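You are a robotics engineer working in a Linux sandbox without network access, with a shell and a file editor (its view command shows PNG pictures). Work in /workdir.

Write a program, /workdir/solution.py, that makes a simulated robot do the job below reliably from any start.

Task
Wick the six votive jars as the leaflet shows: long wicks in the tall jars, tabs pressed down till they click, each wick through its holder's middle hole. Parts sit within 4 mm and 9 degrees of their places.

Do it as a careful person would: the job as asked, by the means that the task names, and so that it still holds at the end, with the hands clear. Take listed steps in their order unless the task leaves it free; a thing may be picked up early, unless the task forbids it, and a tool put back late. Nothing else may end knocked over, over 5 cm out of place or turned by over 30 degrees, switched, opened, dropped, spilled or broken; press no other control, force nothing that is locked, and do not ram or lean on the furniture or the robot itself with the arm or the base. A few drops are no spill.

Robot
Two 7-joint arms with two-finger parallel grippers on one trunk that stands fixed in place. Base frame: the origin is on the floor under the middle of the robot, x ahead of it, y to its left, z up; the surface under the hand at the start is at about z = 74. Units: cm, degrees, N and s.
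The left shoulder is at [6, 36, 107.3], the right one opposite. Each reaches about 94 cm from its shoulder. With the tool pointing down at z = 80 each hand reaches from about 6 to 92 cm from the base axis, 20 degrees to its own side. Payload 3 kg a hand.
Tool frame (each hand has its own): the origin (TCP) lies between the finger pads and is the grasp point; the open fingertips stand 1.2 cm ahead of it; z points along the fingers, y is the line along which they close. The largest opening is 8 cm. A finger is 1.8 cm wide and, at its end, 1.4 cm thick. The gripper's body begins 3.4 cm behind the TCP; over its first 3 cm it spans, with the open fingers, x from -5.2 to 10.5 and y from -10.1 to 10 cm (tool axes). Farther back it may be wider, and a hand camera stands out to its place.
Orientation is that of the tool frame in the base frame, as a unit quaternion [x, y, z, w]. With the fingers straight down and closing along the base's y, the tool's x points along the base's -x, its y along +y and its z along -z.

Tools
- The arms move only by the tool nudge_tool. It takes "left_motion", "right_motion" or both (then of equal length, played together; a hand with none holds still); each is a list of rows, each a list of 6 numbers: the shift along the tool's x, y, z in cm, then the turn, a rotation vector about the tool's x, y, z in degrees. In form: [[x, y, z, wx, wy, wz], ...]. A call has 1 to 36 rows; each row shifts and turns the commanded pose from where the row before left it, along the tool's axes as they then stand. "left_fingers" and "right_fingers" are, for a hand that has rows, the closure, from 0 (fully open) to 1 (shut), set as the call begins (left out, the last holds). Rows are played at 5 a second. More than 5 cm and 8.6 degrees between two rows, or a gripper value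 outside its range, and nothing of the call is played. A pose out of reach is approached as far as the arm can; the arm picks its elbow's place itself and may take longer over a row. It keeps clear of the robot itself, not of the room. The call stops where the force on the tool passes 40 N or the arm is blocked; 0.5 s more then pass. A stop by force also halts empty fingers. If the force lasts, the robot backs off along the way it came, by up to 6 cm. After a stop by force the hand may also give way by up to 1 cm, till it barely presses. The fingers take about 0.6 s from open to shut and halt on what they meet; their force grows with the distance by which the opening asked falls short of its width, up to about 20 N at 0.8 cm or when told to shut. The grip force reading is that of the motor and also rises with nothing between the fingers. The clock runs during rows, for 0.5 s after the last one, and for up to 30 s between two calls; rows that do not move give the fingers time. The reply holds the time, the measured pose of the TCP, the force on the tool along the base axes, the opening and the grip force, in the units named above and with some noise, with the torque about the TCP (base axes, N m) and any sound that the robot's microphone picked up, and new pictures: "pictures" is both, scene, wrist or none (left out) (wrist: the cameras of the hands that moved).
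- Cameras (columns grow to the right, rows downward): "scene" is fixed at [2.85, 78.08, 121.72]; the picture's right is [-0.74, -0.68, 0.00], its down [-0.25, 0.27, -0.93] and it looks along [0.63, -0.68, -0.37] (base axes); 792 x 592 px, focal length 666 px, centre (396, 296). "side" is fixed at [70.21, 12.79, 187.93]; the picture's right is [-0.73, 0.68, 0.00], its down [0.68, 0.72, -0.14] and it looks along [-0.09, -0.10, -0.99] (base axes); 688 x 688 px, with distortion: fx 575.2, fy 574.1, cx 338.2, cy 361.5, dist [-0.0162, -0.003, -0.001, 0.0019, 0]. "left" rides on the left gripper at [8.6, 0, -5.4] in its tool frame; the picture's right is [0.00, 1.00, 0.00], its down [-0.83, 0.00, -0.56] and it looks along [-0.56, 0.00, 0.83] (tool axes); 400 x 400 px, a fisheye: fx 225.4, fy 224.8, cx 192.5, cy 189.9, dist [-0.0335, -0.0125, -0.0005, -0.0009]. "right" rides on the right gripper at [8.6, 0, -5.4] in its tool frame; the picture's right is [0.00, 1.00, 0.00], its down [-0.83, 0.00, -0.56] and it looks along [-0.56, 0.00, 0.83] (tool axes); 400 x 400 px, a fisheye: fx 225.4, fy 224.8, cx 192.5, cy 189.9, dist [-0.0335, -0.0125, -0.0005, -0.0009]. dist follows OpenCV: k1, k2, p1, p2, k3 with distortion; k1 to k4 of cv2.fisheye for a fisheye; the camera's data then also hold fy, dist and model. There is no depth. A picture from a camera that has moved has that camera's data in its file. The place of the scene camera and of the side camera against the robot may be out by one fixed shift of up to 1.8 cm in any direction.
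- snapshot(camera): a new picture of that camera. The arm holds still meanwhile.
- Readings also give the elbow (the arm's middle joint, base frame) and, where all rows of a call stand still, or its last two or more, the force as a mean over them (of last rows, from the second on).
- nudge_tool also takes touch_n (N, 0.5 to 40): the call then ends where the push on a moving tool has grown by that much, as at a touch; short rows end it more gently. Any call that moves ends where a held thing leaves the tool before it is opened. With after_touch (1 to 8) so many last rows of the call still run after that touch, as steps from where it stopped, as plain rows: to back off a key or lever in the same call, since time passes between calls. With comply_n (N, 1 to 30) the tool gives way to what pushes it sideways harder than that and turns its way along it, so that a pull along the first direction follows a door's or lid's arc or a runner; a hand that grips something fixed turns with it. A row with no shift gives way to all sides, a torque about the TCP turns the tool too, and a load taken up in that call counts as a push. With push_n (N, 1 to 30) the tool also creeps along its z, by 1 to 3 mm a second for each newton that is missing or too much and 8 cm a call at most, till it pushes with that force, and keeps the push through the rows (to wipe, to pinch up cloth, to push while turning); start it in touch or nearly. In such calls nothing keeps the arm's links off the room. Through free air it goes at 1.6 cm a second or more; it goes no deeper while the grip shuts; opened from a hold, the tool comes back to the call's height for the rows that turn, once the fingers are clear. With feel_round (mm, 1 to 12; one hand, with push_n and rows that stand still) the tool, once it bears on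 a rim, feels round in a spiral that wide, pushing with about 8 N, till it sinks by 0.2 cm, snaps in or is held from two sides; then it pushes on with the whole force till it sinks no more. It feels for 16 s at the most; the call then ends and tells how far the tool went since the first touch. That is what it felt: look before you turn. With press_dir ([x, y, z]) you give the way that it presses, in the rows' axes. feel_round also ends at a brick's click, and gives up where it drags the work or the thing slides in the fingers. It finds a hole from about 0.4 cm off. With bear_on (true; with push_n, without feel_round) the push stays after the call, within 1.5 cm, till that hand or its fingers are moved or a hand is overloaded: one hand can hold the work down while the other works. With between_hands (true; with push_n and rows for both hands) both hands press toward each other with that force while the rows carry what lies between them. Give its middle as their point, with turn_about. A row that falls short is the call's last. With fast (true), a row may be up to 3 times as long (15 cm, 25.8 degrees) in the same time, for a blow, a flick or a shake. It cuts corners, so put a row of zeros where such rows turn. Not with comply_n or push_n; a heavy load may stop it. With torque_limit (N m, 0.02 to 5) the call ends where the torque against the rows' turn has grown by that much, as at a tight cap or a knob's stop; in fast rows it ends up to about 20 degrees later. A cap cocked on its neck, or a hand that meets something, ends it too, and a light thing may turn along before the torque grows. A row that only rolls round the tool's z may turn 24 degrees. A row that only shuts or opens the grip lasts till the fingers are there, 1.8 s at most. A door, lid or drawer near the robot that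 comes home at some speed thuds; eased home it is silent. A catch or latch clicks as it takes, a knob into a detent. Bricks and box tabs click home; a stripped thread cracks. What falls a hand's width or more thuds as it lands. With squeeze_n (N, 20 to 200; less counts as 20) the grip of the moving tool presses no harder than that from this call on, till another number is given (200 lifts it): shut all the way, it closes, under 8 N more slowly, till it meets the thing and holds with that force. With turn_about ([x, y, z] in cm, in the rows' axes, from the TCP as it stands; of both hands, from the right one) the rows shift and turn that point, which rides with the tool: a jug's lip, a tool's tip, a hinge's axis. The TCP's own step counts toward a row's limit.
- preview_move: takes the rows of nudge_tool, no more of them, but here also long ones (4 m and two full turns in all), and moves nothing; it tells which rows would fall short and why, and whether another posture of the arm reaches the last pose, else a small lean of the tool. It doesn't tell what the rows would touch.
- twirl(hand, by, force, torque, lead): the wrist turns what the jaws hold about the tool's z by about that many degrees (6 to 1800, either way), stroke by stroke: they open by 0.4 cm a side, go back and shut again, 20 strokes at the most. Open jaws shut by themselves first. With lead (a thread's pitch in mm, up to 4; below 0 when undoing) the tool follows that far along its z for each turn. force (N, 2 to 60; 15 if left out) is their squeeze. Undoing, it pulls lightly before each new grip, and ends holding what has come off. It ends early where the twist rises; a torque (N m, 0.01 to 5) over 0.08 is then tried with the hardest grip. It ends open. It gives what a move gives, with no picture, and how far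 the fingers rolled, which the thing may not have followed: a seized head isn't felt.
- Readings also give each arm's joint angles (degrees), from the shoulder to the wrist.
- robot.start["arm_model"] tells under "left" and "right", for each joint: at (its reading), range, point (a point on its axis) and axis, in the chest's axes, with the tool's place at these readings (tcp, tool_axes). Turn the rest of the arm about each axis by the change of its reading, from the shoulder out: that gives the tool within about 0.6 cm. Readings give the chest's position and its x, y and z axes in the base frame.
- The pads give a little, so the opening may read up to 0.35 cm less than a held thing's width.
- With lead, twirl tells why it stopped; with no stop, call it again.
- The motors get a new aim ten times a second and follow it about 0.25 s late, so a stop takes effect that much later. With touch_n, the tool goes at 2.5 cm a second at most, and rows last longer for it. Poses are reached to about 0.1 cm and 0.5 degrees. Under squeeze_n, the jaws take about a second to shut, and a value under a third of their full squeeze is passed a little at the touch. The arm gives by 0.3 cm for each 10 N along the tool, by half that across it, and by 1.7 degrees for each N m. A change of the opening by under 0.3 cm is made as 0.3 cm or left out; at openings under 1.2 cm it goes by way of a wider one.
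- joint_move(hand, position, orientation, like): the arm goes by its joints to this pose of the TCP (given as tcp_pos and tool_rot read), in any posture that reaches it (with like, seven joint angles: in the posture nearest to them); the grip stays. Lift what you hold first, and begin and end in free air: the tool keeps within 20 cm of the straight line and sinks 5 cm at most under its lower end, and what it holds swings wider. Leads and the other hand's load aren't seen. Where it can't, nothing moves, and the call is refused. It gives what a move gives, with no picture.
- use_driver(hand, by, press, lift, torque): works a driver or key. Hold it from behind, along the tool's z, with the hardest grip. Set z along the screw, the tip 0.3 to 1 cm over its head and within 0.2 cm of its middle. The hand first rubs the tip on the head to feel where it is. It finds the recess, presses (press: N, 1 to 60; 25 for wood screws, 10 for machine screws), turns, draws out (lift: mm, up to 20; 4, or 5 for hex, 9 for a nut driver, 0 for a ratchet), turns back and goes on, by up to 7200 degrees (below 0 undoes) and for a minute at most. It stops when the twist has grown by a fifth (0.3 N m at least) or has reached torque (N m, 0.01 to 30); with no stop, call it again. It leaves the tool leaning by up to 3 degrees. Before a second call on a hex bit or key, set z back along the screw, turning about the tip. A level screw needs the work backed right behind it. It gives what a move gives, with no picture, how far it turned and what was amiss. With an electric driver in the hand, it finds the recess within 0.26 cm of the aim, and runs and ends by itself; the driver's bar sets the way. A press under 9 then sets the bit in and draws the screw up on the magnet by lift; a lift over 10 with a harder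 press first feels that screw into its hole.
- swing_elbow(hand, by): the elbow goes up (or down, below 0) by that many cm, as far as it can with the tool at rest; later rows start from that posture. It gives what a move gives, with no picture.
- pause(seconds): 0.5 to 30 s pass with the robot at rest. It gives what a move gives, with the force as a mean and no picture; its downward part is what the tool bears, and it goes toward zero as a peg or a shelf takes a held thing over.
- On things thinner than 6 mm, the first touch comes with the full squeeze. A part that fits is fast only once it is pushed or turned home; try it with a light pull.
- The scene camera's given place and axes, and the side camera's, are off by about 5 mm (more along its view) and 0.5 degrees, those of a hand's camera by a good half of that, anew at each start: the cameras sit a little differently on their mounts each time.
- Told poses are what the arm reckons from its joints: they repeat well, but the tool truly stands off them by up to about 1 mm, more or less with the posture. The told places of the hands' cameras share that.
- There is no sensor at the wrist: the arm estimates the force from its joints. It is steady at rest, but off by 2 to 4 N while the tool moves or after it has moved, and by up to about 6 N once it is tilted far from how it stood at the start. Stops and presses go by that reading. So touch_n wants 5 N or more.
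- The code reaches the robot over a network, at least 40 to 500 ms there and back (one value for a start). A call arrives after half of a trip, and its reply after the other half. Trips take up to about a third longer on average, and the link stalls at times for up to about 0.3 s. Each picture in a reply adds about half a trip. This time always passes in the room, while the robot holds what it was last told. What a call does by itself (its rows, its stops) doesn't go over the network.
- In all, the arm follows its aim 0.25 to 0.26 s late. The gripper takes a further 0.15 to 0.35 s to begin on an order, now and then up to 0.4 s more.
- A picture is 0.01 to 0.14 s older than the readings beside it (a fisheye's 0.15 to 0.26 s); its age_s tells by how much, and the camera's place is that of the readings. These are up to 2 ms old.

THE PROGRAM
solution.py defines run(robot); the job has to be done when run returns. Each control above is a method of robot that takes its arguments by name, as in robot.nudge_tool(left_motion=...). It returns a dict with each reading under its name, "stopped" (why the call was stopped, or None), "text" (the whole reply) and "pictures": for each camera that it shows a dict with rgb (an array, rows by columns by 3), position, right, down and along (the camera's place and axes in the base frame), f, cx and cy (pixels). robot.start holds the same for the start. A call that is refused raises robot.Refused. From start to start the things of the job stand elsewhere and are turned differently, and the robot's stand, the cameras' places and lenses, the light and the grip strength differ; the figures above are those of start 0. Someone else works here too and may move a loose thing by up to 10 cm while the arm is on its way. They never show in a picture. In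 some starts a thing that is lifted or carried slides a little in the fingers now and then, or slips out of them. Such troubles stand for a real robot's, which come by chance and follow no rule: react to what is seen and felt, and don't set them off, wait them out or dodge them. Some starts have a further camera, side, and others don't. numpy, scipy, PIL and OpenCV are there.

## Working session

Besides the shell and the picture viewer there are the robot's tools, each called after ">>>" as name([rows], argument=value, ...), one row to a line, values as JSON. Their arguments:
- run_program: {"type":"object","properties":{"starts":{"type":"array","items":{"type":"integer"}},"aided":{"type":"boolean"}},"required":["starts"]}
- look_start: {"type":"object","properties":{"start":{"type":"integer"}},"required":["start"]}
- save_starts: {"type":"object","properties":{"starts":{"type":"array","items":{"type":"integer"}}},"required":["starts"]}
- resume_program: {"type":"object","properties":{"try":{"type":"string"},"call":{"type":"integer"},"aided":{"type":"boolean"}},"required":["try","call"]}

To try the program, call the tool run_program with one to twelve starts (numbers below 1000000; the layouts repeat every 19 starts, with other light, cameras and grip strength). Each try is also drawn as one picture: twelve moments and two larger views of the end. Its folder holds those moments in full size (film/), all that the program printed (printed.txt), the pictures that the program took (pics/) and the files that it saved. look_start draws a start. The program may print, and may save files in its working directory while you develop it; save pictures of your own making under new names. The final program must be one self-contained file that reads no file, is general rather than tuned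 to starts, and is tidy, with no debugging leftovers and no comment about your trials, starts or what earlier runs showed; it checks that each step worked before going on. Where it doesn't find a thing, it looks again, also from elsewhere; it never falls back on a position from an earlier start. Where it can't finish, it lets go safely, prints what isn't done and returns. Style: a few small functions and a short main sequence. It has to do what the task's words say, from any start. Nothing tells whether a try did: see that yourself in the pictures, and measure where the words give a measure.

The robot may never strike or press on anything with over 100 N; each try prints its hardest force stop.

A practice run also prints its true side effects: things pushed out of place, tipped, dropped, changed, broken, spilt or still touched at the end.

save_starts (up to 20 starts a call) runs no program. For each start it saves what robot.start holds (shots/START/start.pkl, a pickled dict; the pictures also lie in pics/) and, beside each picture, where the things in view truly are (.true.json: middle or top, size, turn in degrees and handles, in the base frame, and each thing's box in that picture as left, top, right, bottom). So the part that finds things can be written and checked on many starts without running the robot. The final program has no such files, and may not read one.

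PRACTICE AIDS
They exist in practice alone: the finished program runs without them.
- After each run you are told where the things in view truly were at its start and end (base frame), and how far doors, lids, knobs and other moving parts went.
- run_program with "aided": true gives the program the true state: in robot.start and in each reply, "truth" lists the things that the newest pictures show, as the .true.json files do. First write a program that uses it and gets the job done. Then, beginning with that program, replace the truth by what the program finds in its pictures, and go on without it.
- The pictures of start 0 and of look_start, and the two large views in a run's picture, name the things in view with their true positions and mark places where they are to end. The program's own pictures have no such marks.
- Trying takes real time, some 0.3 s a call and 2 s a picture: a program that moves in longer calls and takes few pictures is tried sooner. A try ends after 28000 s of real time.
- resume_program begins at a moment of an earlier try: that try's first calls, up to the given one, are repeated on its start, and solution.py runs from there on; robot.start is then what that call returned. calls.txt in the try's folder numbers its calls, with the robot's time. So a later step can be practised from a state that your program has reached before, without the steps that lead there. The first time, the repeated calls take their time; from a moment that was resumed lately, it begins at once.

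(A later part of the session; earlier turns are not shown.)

View /tmp/v.png

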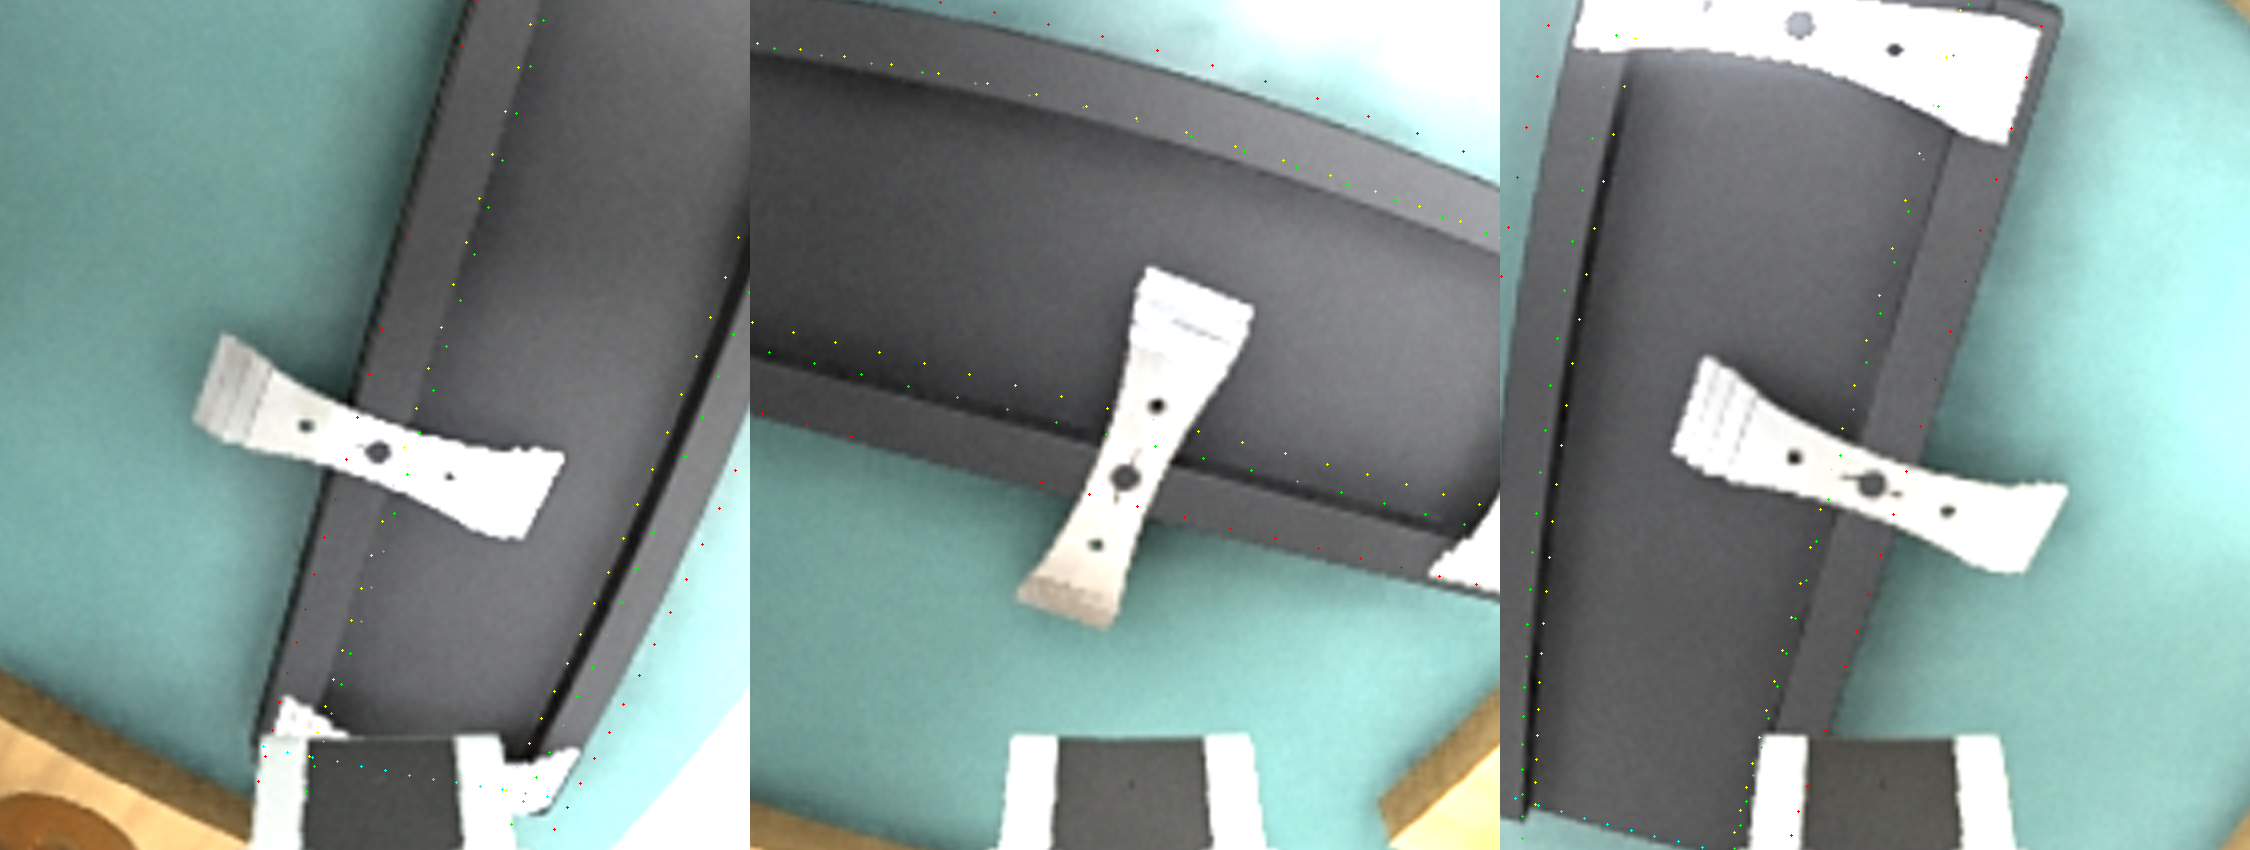

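```bash
cd /workdir && sq(){ grep -v "stops so far" | sed -E 's/ +/ /g; s/<holder //g; s/ \| err/ e/g' | cut -c1-${1:-170}; }; for s in 32 35; do echo == $s; grep -B6 "SETBACK the fingers" runs/012_start$s/log.txt | grep -E "PICK|lower|confirm" | sq 180; done;  for s in 33 40; do echo == $s; grep -B7 "let go" runs/012_start$s/log.txt | grep -E "load|lower|confirm" | sq 200; grep -A60 "let go" runs/012_start$s/log.txt | grep -m1 SEARCHED | sq; done; grep -h "PICK" runs/012_*/log.txt | grep -v -E "skew 0 cost [0-2]\.|\(0, 0, -0\.[178]\)" | sq 175
```

```text
== 32
1413.4 #669 PICK right [63.46 3.99 74.46] y-8 l0 s0.79 e [ 0.16 -0.01 -0.04] dy-0> (0, 0, 0.1) [63.46 3.99 75.91 81.68 0. ] gap 7.35 skew 0 cost 3.3
1426.0 #672 confirm [63.46 3.99 74.46] y-8 l0 s0.79 e [ 0.16 -0.01 -0.04] dy-0> -> [63.35 4.1 74.46] y-8 l0 s0.77 e [ 0.05 0.1 -0.04] dy-0>
1429.7 #675 lower left 0.02 [-1.2 -0.4 2.1] 
== 35
 842.5 #348 PICK right [41.22 5.63 75.57] y132 l15 s0.74 e [-0.08 -0.17 -0.03] dy1 tilt15> (-2, 0, -0.1) [ 42.61 3.94 76.43 106.6 10. ] gap 4.02 skew -25 cost 4.2
 854.6 #351 confirm [41.22 5.63 75.57] y132 l15 s0.74 e [-0.08 -0.17 -0.03] dy1 tilt15> -> [41.36 5.77 75.57] y131 l15 s0.74 e [ 0.06 -0.03 -0.03] dy0 tilt15>
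 859.0 #354 lower left 0.03 [-1.3 -0.3 0.7] 
 947.2 #373 PICK left [45.74 7.47 75.65] y142 l17 s0.69 e [ 0.14 -0.03 -0.05] dy-0 tilt16> (2, 0, -0.1) [ 44.42 8.29 77.66 -63.48 -52. ] gap 3.27 skew -25 cost 8.8
 956.5 #375 confirm [45.74 7.47 75.65] y142 l17 s0.69 e [ 0.14 -0.03 -0.05] dy-0 tilt16> -> [45.64 7.25 75.65] y142 l17 s0.64 e [ 0.04 -0.25 -0.05] dy-0 tilt16>
 961.0 #378 lower left -0.01 [ 1.8 -1.2 -2.8] 
== 33
 501.4 #235 load <long wick [62.08 38.09 80.97] y60 l0 s0.71 e [-0.02 -0.01 -0.13]> -> <long wick [62.25 38.33 80.72] y60 l0 s0.71 e [ 0.15 0.23 -0.38]>
 505.3 #238 lower left -0.34 [-3.5 2.2 -2.1] <long wick [62.07 37.94 78.41] y60 l1 s0.71 e [ 0.17 0.24 -0.39]>
 510.4 #242 confirm <long wick [62. 38. 78.75] y0 l0 s0.00 e [0.1 0.3 0.05]> -> None
 569.9 #255 SEARCHED <long wick [61.93 37.77 78.75] y0 l0 s0.63 e [0.03 0.07 0.05]>
== 40
 995.6 #411 load [46.22 19.65 85.04] y-173 l0 s0.78 e [-0.08 0.05 -0.06] dy0> -> [46.22 19.65 85.04] y-173 l0 s0.78 e [-0.08 0.05 -0.06] dy0>
 995.6 #411 confirm <short wick [45.86 23.07 79.25] y0 l0 s0.00> -> <short wick [45.77 23.03 79.25] y0 l0 s0.46>
1000.2 #413 lower left 0.04 [-0.2 -0.4 1.4] [45.77 23.09 80.09] y-173 l0 s0.78 e [-0.03 -0.01 -0.01] dy0>
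1005.8 #417 confirm [45.77 23.03 80.05] y-173 l0 s0.00 e [-0.13 -0.07 -0.05] dy-1> -> None
1073.1 #430 SEARCHED [45.77 23.22 80.17] y-172 l0 s0.58 e [-0.13 0.12 0.07] dy0>
1413.4 #669 PICK right [63.46 3.99 74.46] y-8 l0 s0.79 e [ 0.16 -0.01 -0.04] dy-0> (0, 0, 0.1) [63.46 3.99 75.91 81.68 0. ] gap 7.35 skew 0 cost 3.3
1507.5 #694 PICK left [63.39 4.12 74.46] y172 l0 s0.78 e [ 0.09 0.12 -0.04] dy0> (0, 0, 0.1) [ 63.39 4.12 75.91 -97.92 0. ] gap 7.35 skew 0 cost 4.6
 418.5 #205 PICK right <long wick [78.42 -5.52 75.81] y0 l110 s0.66 e [-0.18 -0.02 0.11] tilt110> (0, 0, -3.5) [ 79.65 -5.54 76.53 -29.68 10. ] gap 3.47 skew -30 cost 14.1
 470.4 #224 PICK left <long wick [66.06 0.17 74.42] y45 l94 s0.64 e [0.16 0.17 0.02] tilt94> (0, 0, -5) [ 65.98 0.08 75.43 -135.31 20. ] gap 2.41 skew 0 cost 9.3
1401.2 #535 PICK left [52.54 -0.47 76.46] y-21 l0 s0.83 e [ 0.14 0.03 -0.04] dy0> (0, 0, 0.1) [52.54 -0.47 77.91 69.16 0. ] gap 7.35 skew 0 cost 3.7
 842.5 #348 PICK right [41.22 5.63 75.57] y132 l15 s0.74 e [-0.08 -0.17 -0.03] dy1 tilt15> (-2, 0, -0.1) [ 42.61 3.94 76.43 106.6 10. ] gap 4.02 skew -25 cost 4.2
 947.2 #373 PICK left [45.74 7.47 75.65] y142 l17 s0.69 e [ 0.14 -0.03 -0.05] dy-0 tilt16> (2, 0, -0.1) [ 44.42 8.29 77.66 -63.48 -52. ] gap 3.27 skew -25 cost 8.8
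1050.9 #397 PICK left [45.23 7.19 75.63] y116 l16 s0.75 e [-0.07 -0.11 -0.07] dy-0 tilt15> (-2, 0, -0.1) [ 46.06 5.41 76.58 -64.29 -20. ] gap 3.0 skew 0 cost 3.1
1381.8 #517 PICK right [ 38.03 -14.45 75.6 ] y18 l3 s0.74 e [ 0.13 -0.05 -0.1 ] dy-1 tilt3> (2, 0, -0.1) [ 40.12 -13.84 76.89 173.47 10. ] gap 4.02 skew -25 cost 4.4
 597.8 #280 PICK left <short wick [56.84 -0.39 75.58] y-71 l75 s0.70> (0, 0, -5) [ 57.37 -1.45 75.94 -99.96 20. ] gap 3.47 skew -30 cost 11.4
 798.8 #337 PICK right [63.89 -1.81 75.36] y16 l12 s0.77 e [-0.01 -0.01 -0.04] dy0 tilt12> (0, 0, 0.1) [ 63.99 -1.77 76.8 106.2 0. ] gap 7.35 skew 0 cost 4.2
 886.1 #359 PICK right [64.08 -1.81 75.35] y16 l11 s0.78 e [ 0.08 -0.01 -0.05] dy0 tilt12> (0, 0, 0.1) [ 64.19 -1.78 76.79 -73.89 0. ] gap 7.35 skew 0 cost 5.2
 970.4 #380 PICK right [64.12 -1.93 75.42] y-163 l12 s0.79 e [ 0.02 -0.03 0.02] dy0 tilt12> (0, 0, 0.1) [ 64.23 -1.91 76.85 107.21 0. ] gap 7.35 skew 0 cost 5.4
1060.6 #402 PICK right [64.17 -1.94 75.34] y17 l12 s0.78 e [ 0.07 -0.04 -0.06] dy1 tilt12> (0, 0, 0.1) [ 64.28 -1.91 76.78 -72.99 0. ] gap 7.35 skew 0 cost 6.4
1158.6 #426 PICK left [64.19 -1.85 75.37] y-163 l12 s0.78 e [ 0.09 -0.05 -0.03] dy0 tilt12> (0, 0, 0.1) [ 64.3 -1.82 76.8 -72.62 0. ] gap 7.35 skew 0 cost 3.9
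1241.4 #448 PICK left [64.09 -1.8 75.37] y-161 l12 s0.77 e [-0.01 0. -0.03] dy1 tilt12> (0, 0, 0.1) [ 64.2 -1.77 76.81 -71.5 0. ] gap 7.35 skew 0 cost 5.0
1784.1 #580 PICK left [64.05 -1.81 75.41] y20 l12 s0.77 e [-0.05 -0.01 0.01] dy0 tilt12> (2, 0, -0.1) [ 65.96 -1.11 76.23 -134.79 0. ] gap 4.02 skew 25 cost 3.3
```

```bash
cd /workdir/dev && wc -l p1.py p2.py p3.py harness.py && cat p1.py
```

```text
  473 p1.py
  559 p2.py
  501 p3.py
  130 harness.py
 1663 total
"""Wick six votive jars: jars into the board, wicks into the jars, holders over the wicks.

Units are cm and degrees in the base frame. A tool pose is [x, y, z, yaw, tilt]: the fingers close along a
level line, and a positive tilt points them toward the yaw's heading, which lowers the hand camera.
"""
from contextlib import suppress
from copy import copy
from dataclasses import dataclass, field, replace
from functools import lru_cache
from itertools import groupby, islice, product

import cv2
import numpy as np
from scipy.ndimage import maximum_filter1d
from scipy.optimize import least_squares
from scipy.spatial.transform import Rotation

TABLE = 74.0
BOARD_TOP, POCKET_FLOOR, POCKET_RADIUS = TABLE + 2.2, TABLE + 1.0, 3.03
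STRIP_TOP, STRIP_FLOOR, RAIL_TOP, RACK_FLOOR = TABLE + 2.0, TABLE + 1.0, TABLE + 2.0, TABLE + 0.4
JAR_RADIUS, JAR_FLOOR, HOLDER_RISE = 2.9, 0.7, 0.9
LENGTH = {"tall jar": 7.8, "short jar": 5.4, "long wick": 9.5, "short wick": 7.1, "end of wick": 3.0}
SLAB = {"board": (30.0, 20.0, BOARD_TOP), "strip": (25.0, 4.4, STRIP_TOP), "rack": (26.4, 9.6, RAIL_TOP)}
CAMERA_PLACE = np.array([8.6, 0, -5.4])
CAMERA_AXES = np.array([[0, 1, 0], [-0.827, 0, -0.562], [-0.562, 0, 0.827]])
GRIPPER_PATCH = np.s_[372:395, 140:260]
AMBER, PALE = np.float32([2.0, -2.0, 0]), np.float32([0.3, 0.2, 0.8])
EX, EY, UP = np.eye(3)
RANDOM = np.random.default_rng(0)


class Setback(Exception):
    """A step went wrong, and may be tried again."""


class Miss(Setback):
    """A pose wasn't reached, or was of no use."""


class Unfinished(Exception):
    """A step can't be done."""


# ---------------------------------------------------------------- geometry

def wrap(angle, period=360):
    return (angle + period / 2) % period - period / 2


def heading(vector):
    return np.degrees(np.arctan2(vector[1], vector[0]))


def level(yaw):
    return np.array([np.cos(np.radians(yaw)), np.sin(np.radians(yaw)), 0.0])


def turned(yaw, pitch=0.0):
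    """Axes turned to a heading, with their x raised by the pitch."""
    return Rotation.from_euler("ZY", np.stack(np.broadcast_arrays(yaw, -pitch), -1), degrees=True).as_matrix()


def tool_axes(yaw, tilt):
    return turned(yaw, tilt) @ np.diag([-1.0, 1.0, -1.0])


def apart(a, b):
    """Level distance between points."""
    return np.linalg.norm(np.asarray(a)[..., :2] - np.asarray(b)[..., :2], axis=-1)


def unit(vector):
    return vector / np.linalg.norm(vector, axis=-1, keepdims=True)


def at_height(point, z):
    return np.array([point[0], point[1], z])


def lattice(xs, ys, zs):
    return np.array(list(product(xs, ys, zs)), float)


def span(low, high, step=1.0):
    return np.linspace(low, high, int(np.ceil(abs(high - low) / step)) + 1)


@dataclass(frozen=True, eq=False)
class Thing:
    """A part's pose. The origin is at its top (rim, tip or plate) and its z points up when it stands upright."""
    kind: str
    pos: np.ndarray
    axes: np.ndarray
    score: float = 0.0
    stray: bool = False

    def point(self, local):
        return self.pos + np.asarray(local, float) @ self.axes.T

    def shifted(self, shift):
        return replace(self, pos=self.pos + shift)

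    def swung(self, spot, turn):
        """Turned about one of its spots by a rotation vector."""
        axes = Rotation.from_rotvec(turn, degrees=True).as_matrix() @ self.axes
        return replace(self, pos=self.point(spot) - axes @ spot, axes=axes)

    @property
    def yaw(self):
        return heading(self.axes[:, 0])

    @property
    def lean(self):
        return np.degrees(np.arccos(np.clip(self.axes[2, 2], -1, 1)))


# ---------------------------------------------------------------- pictures

class View:
    """A hand-camera picture in log colour, balanced on the white gripper, which is then blanked out."""

    def __init__(self, picture, mount, gap):
        self.picture, self.mount = picture, mount
        self.told = np.array([picture["right"], picture["down"], picture["along"]], float)
        colour = np.log(picture["rgb"].astype(np.float32) + 20)
        colour -= np.median(colour[GRIPPER_PATCH], axis=(0, 1))
        blank = np.where(self.hidden(gap), np.nan, 0).astype(np.float32)[..., None]
        self.layers = {blur: cv2.GaussianBlur(colour, (0, 0), 0.7 * blur) + blank for blur in (1, 2, 4)}

    @property
    def axes(self):
        return Rotation.from_rotvec(self.mount[3:]).as_matrix() @ self.told

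    @property
    def eye(self):
        return self.picture["position"] + self.mount[:3] @ self.told

    def lens(self, rays):
        """Pixels of rays given in the camera's axes."""
        picture = self.picture
        off_axis = np.hypot(rays[..., 0], rays[..., 1]) + 1e-9
        angle = np.arctan2(off_axis, rays[..., 2])
        k1, k2, k3, k4 = map(float, picture["dist"])
        square = np.minimum(angle, 1.2) ** 2
        scale = angle * (1 + square * (k1 + square * (k2 + square * (k3 + square * k4)))) / off_axis
        return np.stack([rays[..., 0] * scale * float(picture["f"]) + float(picture["cx"]),
                         rays[..., 1] * scale * float(picture["fy"]) + float(picture["cy"])], -1)

    def hidden(self, gap):
        """Pixels that show the gripper or lie outside the lens circle."""
        solids = [lattice((-3, 2.6), (y, y + 1), (-9, -3.0)) for y in range(-12, 12)]
        for side in (1, -1):
            solids.append(lattice((-1.1, 1.2), side * (gap / 2 + np.array([0.0, 1.7])), (-0.9, 1.4)))
            solids.append(np.vstack([lattice((-1.2, 1.3), side * (gap / 2 + np.array([0.6, 1.9])), [-0.6]),
                                     lattice((-1.3, 1.5), side * (gap / 2 + np.array([1.0, 3.2])), (-2.0, -3.4))]))
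        mask = np.ones(self.picture["rgb"].shape[:2], np.uint8)
        cv2.circle(mask, (round(self.picture["cx"]), round(self.picture["cy"])), int(0.96 * self.picture["f"]), 0, -1)
        for solid in solids:
            pixels = self.lens((solid - CAMERA_PLACE) @ CAMERA_AXES.T).round().astype(np.int32)
            cv2.fillConvexPoly(mask, cv2.convexHull(pixels), 1)
        return mask > 0

    def without(self, solids):
        """The same view with some convex solids, each given by its corners, blanked out."""
        mask = np.zeros(self.picture["rgb"].shape[:2], np.uint8)
        for corners in solids:
            cv2.fillConvexPoly(mask, cv2.convexHull(self.pixels(corners).round().astype(np.int32)), 1)
        view = copy(self)
        view.layers = {blur: np.where(mask[..., None], np.nan, layer) for blur, layer in self.layers.items()}
        return view

    def pixels(self, points, precision=np.float32):
        return self.lens((points - self.eye).astype(precision) @ self.axes.T.astype(precision))

    def read(self, pixels, blur=1):
        grid = pixels.reshape(len(pixels), -1, 2).astype(np.float32)
        colours = cv2.remap(self.layers[blur], grid, None, cv2.INTER_LINEAR, borderValue=(np.nan,) * 3)
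        return colours.reshape(*pixels.shape[:-1], 3)

    def colours(self, points, blur=1):
        return self.read(self.pixels(points), blur)

    def across(self, points, tangents, half_width, blur):
        """Colours on a curve and just to either side of it."""
        middle = self.pixels(points)
        normal = (self.pixels(points + 0.2 * tangents) - middle)[..., ::-1] * np.float32([1, -1])
        reach = half_width * self.picture["f"] / np.linalg.norm(points - self.eye, axis=-1) + 0.7 + 0.9 * blur
        normal *= (reach / (np.linalg.norm(normal, axis=-1) + 1e-6))[..., None]
        return [self.read(middle + side * normal, blur) for side in (0, 1, -1)]

    def line(self, points, tangents, half_width, tint, blur):
        """From 0 to 1, how clearly a thin line runs through each point that has more of a tint than both sides."""
        middle, left, right = (colours @ tint for colours in self.across(points, tangents, half_width, blur))
        return soft(np.sqrt(np.maximum(middle - left, 0) * np.maximum(middle - right, 0)))

    def edge(self, points, tangents, blur):
        """From 0 to 1, how clearly the colour steps across each point."""
        _, left, right = self.across(points, tangents, 0.0, blur)
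        return soft(np.linalg.norm(left - right, axis=-1) / 2)


def soft(contrast):
    return contrast / (np.abs(contrast) + 0.15)


def warmth(colours):
    """Red over green: below zero on the teal table, near zero on metal and paper, above it on wood and amber."""
    return colours[..., 0] - colours[..., 1]


def yellowness(colours):
    return colours[..., 1] - colours[..., 2]


def greyness(colours):
    """From 1 on bare metal to about -1 on anything coloured or black."""
    darkness = np.maximum(-0.45 - colours[..., 1], 0) / 2
    return 1 - np.minimum((np.hypot(warmth(colours), yellowness(colours) + 0.05) + darkness) / 0.14, 1.4) ** 2


def seen_mean(samples, doubt=0.1):
    """Mean along the last axis over the samples in sight; it shrinks where few are."""
    seen = np.isfinite(samples)
    return np.where(seen, samples, 0).sum(-1) / ((1 - doubt) * seen.sum(-1) + doubt * samples.shape[-1])


# ---------------------------------------------------------------- shapes

def ring(radius, count, centre=(0, 0, 0)):
    """Points and tangents of a level circle."""
    angles = np.linspace(0, 2 * np.pi, count, endpoint=False)
    out = np.c_[np.cos(angles), np.sin(angles), np.zeros(count)]
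    return np.stack([centre + radius * out, np.cross(UP, out)])


def stroke(start, end, count):
    """Points and tangents of a straight line."""
    start, end = np.array(start, float), np.array(end, float)
    points = start + (np.arange(count)[:, None] + 0.5) / count * (end - start)
    return np.stack([points, np.tile((end - start) / np.linalg.norm(end - start), (count, 1))])


def outline(length, width, step):
    corners = np.array([[1, 1, 0], [-1, 1, 0], [-1, -1, 0], [1, -1, 0]]) * [length / 2, width / 2, 0]
    return np.hstack([stroke(a, b, int(np.ceil(np.linalg.norm(a - b) / step)))
                      for a, b in zip(corners, np.roll(corners, 1, 0))])


def placed(shape, pos, axes):
    """A shape's points and tangents at each of many poses."""
    axes = np.swapaxes(axes, -1, -2).astype(np.float32)
    points, tangents = shape.astype(np.float32)
    return pos[:, None].astype(np.float32) + points @ axes, tangents @ axes


def holder_side(side):
    """One long edge of a holder: narrow at the waist, stepping down toward both ends."""
    x = np.r_[np.linspace(-2.8, 2.8, 13), -4.2, -3.75, -3.25, 3.25, 3.75, 4.2]
    points = np.c_[x, side * np.minimum(0.73 + 0.036 * x ** 2, 1.2), -0.27 * np.maximum(np.ceil(2 * abs(x) - 6), 0)]
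    return np.stack([points, np.c_[np.ones_like(x), side * 0.072 * x * (abs(x) < 3.5), 0 * x]])


POCKETS = lattice((-10, 0, 10), (-5, 5), [0])
STRIP_HOLES = lattice(4.0 * (np.arange(6) - 2.5), [0], [0])
RACK_SLOTS = lattice(4.3 * (np.arange(6) - 2.5), [0], [HOLDER_RISE])
HOLDER_HOLES = lattice((-1.78, 0, 1.78), [0], [0])
RIM, TAB = ring(2.71, 32, (0, 0, -0.03)), ring(0.67, 10, (0, 0, 0.05))
BOARD_EDGES = np.hstack([outline(30, 20, 2.5)] + [ring(POCKET_RADIUS, 14, centre) for centre in POCKETS])
STRIP_EDGES = np.hstack([outline(25, 4.4, 2.5)] + [ring(0.85, 8, centre) for centre in STRIP_HOLES])
HOLDER_RIM = np.hstack([holder_side(1), holder_side(-1)]
                       + [stroke((x, -1, -0.8), (x, 1, -0.8), 4) for x in (-4.45, 4.45)])
HOLDER_EDGES = np.hstack([HOLDER_RIM] + [ring(size, 8, hole) for hole, size in zip(HOLDER_HOLES, (0.17, 0.32, 0.17))])
HOLDER_PIECES = [np.vstack([lattice([0], (-0.8, 0.8), [0]), lattice([2.8 * end], (-1.1, 1.1), [0]),
                            lattice([4.5 * end], (-1.3, 1.3), [-0.8])]) for end in (1, -1)]
HOLDER_PLATE = np.hstack([stroke((-4, y, -0.1), (4, y, -0.1), 8) for y in (-0.45, 0.45)])


def match_board(view, kind, pos, axes, blur):
    return view.edge(*placed(BOARD_EDGES, pos, axes), blur)


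def match_strip(view, kind, pos, axes, blur):
    return view.edge(*placed(STRIP_EDGES, pos, axes), blur)


def match_holder(view, kind, pos, axes, blur):
    """Grey metal within the holder's outline."""
    plate = view.colours(placed(HOLDER_PLATE, pos, axes)[0], blur)
    return np.hstack([view.edge(*placed(HOLDER_EDGES, pos, axes), blur), greyness(plate)])


def match_rack(view, kind, pos, axes, blur):
    across = turned(90)
    return np.hstack([match_holder(view, kind, pos + axes @ slot, axes @ across, blur) for slot in RACK_SLOTS])


def match_jar(view, kind, pos, axes, blur):
    """The rim, and for a jar that is not upright also the outline of its wall."""
    rim = view.line(*placed(RIM, pos, axes), 0.13, AMBER if kind == "tall jar" else PALE, blur)
    if axes[0, 2, 2] > 0.8:
        return rim
    along = axes[:, None, :, 2]
    sight = view.eye - pos[:, None]
    sight -= along * (sight * along).sum(-1, keepdims=True)
    ratio = np.minimum(JAR_RADIUS / np.linalg.norm(sight, axis=-1, keepdims=True), 1)
    toward, beside = unit(sight), np.cross(along, unit(sight))
    depths = np.linspace(0.1, 0.9, 8)[:, None] * LENGTH[kind]
    angles = np.arccos(ratio) * np.linspace(-0.85, 0.85, 8)[:, None]
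    curves = [(JAR_RADIUS * (ratio * toward + side * np.sqrt(1 - ratio ** 2) * beside) - depths * along, along)
              for side in (1, -1)]
    curves += [(JAR_RADIUS * (np.cos(angles) * toward + np.sin(angles) * beside) - depth * along,
                np.cos(angles) * beside - np.sin(angles) * toward) for depth in (0, LENGTH[kind])]
    return np.hstack([rim] + [view.edge(pos[:, None] + points, tangents, blur) for points, tangents in curves])


def match_wick(view, kind, pos, axes, blur):
    """A pale rod that ends at the tip, with a tab at its foot."""
    rod = np.hstack([stroke((0, 0, -0.1), (0, 0, 1 - LENGTH[kind]), 16), stroke((0, 0, 0.2), (0, 0, -0.3), 4),
                     stroke((0, 0, 0.2), (0, 0, 0.7), 4)])
    found = view.line(*placed(rod, pos, axes), 0.14, PALE, blur) * np.r_[np.full(20, 1.2), np.full(4, -1.2)]
    if kind == "end of wick":
        return found
    return np.hstack([found, view.edge(*placed(TAB, pos - LENGTH[kind] * axes[:, :, 2], axes), blur)])


def match_tab(view, kind, pos, axes, blur):
    face = view.colours(placed(ring(0.35, 10), pos, axes)[0], blur)
    return np.hstack([view.edge(*placed(TAB, pos, axes), blur), greyness(face) / 2])


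MATCH = {"board": match_board, "strip": match_strip, "rack": match_rack, "holder": match_holder,
         "jar": match_jar, "wick": match_wick, "tab": match_tab}
CLEARLY = {"board": 0.3, "strip": 0.4, "rack": 0.4, "holder": 0.3, "jar": 0.17, "wick": 0.4, "tab": 0.25}
SURELY = {"holder": 0.55, "jar": 0.35, "wick": 0.5}
CLOSELY = (0.3, 0.3, 0), (0, 0, 1)


def family(kind):
    return kind.split()[-1]


def scores(views, kind, pos, axes, blur=1):
    """How well a kind of thing, at each of many poses, matches the views."""
    match = MATCH[family(kind)]
    return np.concatenate([
        seen_mean(np.hstack([match(view, kind, pos[i:i + 4000], axes[i:i + 4000], blur) for view in views]))
        for i in range(0, len(pos), 4000)])


def fit(views, thing, shift, turn=(0, 0, 0), frame=np.eye(3), pivot=(0, 0, 0), blurs=(2, 2, 2, 1, 1, 1, 1, 1, 1)):
    """The best matching pose near the given one, by a shrinking random search along and about the frame's axes."""
    spread = np.r_[shift, np.radians(turn)]
    free = spread > 0
    mean, cover = np.zeros(free.sum()), np.eye(free.sum())
    for blur in blurs:
        draws = np.vstack([mean, RANDOM.multivariate_normal(mean, cover, 60 * free.sum())])
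        steps = np.zeros((len(draws), 6))
        steps[:, free] = draws * spread[free]
        axes = Rotation.from_rotvec(steps[:, 3:] @ frame.T).as_matrix() @ thing.axes
        pos = thing.point(pivot) + steps[:, :3] @ frame.T - axes @ np.asarray(pivot, float)
        found = scores(views, thing.kind, pos, axes, blur)
        best = np.argsort(0.002 * (draws ** 2).sum(1) - found)[:5 * free.sum() + 3]
        mean = np.average(draws[best], axis=0, weights=1 / np.arange(1, len(best) + 1))
        cover = 0.9 * (draws[best] - mean).T @ (draws[best] - mean) / len(best) + 0.1 * cover
    return replace(thing, pos=pos[best[0]], axes=axes[best[0]], score=found[best[0]])


# ---------------------------------------------------------------- finding things on the table

CELL = 0.5
FIELD = np.stack(np.meshgrid(np.arange(20, 110, CELL), np.arange(-62, 102, CELL), [0.0], indexing="ij"), -1)[:, :, 0]


def plan_view(views, z):
    """The table from straight above, as far as things lie at height z."""
    total, weights = 0, 1e-12
    for view in views:
        colours = view.colours(FIELD + z * UP)
        weight = np.isfinite(colours[..., :1]) * np.linalg.norm(FIELD + z * UP - view.eye, axis=-1)[..., None] ** -6.0
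        total, weights = total + np.nan_to_num(colours) * weight * 1e9, weights + weight * 1e9
    return np.where(weights > 1e-11, total / weights, np.nan)


def materials(views, z):
    """Masks of what the plan view shows."""
    colours = plan_view(views, z)
    table = (warmth(colours) < -0.13) & (yellowness(colours) < 0.15)
    light = colours[..., 1] - np.median(colours[table][:, 1])
    wood = (warmth(colours) + yellowness(colours) > 0.28) & (light > -0.45)
    grey = np.isfinite(light) & ~table & ~wood
    top = np.zeros(table.shape, np.uint8)
    cells = cv2.findNonZero(cv2.morphologyEx(table.astype(np.uint8), cv2.MORPH_OPEN, np.ones((7, 7), np.uint8)))
    top = cv2.fillConvexPoly(top, cv2.convexHull(cells), 1) > 0
    return {"table": table, "top": top, "wood": wood & top, "grey": grey & top,
            "dark": grey & top & (light < -0.4), "pale": grey & (light > -0.2)}


def best_rectangle(inside, around, size, yaws, open_back=False):
    """The rectangle that best covers one mask with the other in a band round it: (score, place, yaw)."""
    reach = int((np.hypot(*size) / 2 + 3) / CELL)
    offsets = np.moveaxis(np.mgrid[-reach:reach + 1, -reach:reach + 1], 0, -1) * CELL
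    best = []
    for yaw in yaws:
        local = offsets @ turned(yaw)[:2, :2]
        outside = (np.abs(local) - np.array(size) / 2).max(-1)
        core, band = outside < 0, (outside > 0.5) & (outside < 2.5) & ~(open_back & (local[..., 0] > 0))
        score = sum(cv2.filter2D(mask.astype(np.float32), -1, part / part.sum(), borderType=cv2.BORDER_CONSTANT)
                    for mask, part in ((inside, core), (around, band)))
        cell = np.unravel_index(score.argmax(), score.shape)
        best.append((score[cell] / 2, FIELD[cell], yaw))
    return max(best, key=lambda entry: entry[0])


def covered(thing, margin):
    """The cells of the plan view that a board, strip or rack takes up."""
    local = (FIELD - thing.pos) @ thing.axes
    return (np.abs(local[..., :2]) < np.array(SLAB[thing.kind][:2]) / 2 + margin).all(-1)


def find_slab(views, kind, inside, around):
    """The likeliest places by colour are tried until one also has the right shape."""
    *size, top = SLAB[kind]
    for _ in range(4):
        _, place, yaw = best_rectangle(inside, around, size, range(0, 180, 4))
        slab = fit(views, Thing(kind, place + top * UP, turned(yaw)), (0.5, 0.5, 0), (0, 0, 2))
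        if slab.score > 0.4:
            return slab
        inside = inside * ~covered(slab, 4)
    return None


def find_leaflet(views):
    """The leaflet, placed by its foot edge, from which it leans back."""
    seen = materials(views, TABLE)
    score, place, yaw = best_rectangle(seen["pale"], seen["table"] | seen["wood"], (8, 43), range(-40, 41, 3), True)
    return Thing("leaflet", place - 4 * level(yaw) + TABLE * UP + turned(yaw, 60) @ [15.4, 0, 0], turned(yaw, 60), score)


def peaks(places, values, distance, floor):
    """Indices of the best values over a floor that keep a distance from better ones."""
    chosen = []
    for index in np.argsort(-values)[:np.count_nonzero(values > floor)]:
        if all(np.linalg.norm(places[index] - places[other]) > distance for other in chosen):
            chosen.append(index)
    return chosen


def holder_in_slot(rack, slot):
    return Thing("holder", rack.point(slot), rack.axes @ turned(90))


def calibrate(views, rack):
    """Corrects a hand camera's mount, which the views share, until they all agree on where the holders lie."""
    mount, sightings = views[0].mount, []
    for view in views:
        near = fit([view], rack, (0.4, 0.4, 0), (0, 0, 1))
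        for slot in RACK_SLOTS:
            holder = fit([view], holder_in_slot(near, slot), (0.12, 0.12, 0), (0, 0, 1.5))
            if holder.score > 0.45 and unit(view.eye - holder.pos)[2] > 0.6:
                sightings.append((view, slot, view.pixels(holder.point(HOLDER_HOLES))))

    def moved_rack(values):
        return Thing("rack", rack.pos + [values[6], values[7], 0], turned(rack.yaw + values[8]))

    def misfit(values):
        mount[:] = values[:6]
        errors = [view.pixels(holder_in_slot(moved_rack(values), slot).point(HOLDER_HOLES), float) - pixels
                  for view, slot, pixels in sightings]
        return np.r_[np.ravel(errors), values[:3] / 0.4, values[3:6] / 0.008]

    solved = least_squares(misfit, np.r_[mount, 0, 0, 0], loss="soft_l1")
    errors = misfit(solved.x)
    return len(sightings) >= 10 and np.median(np.abs(errors[:-6])) < 0.6
```

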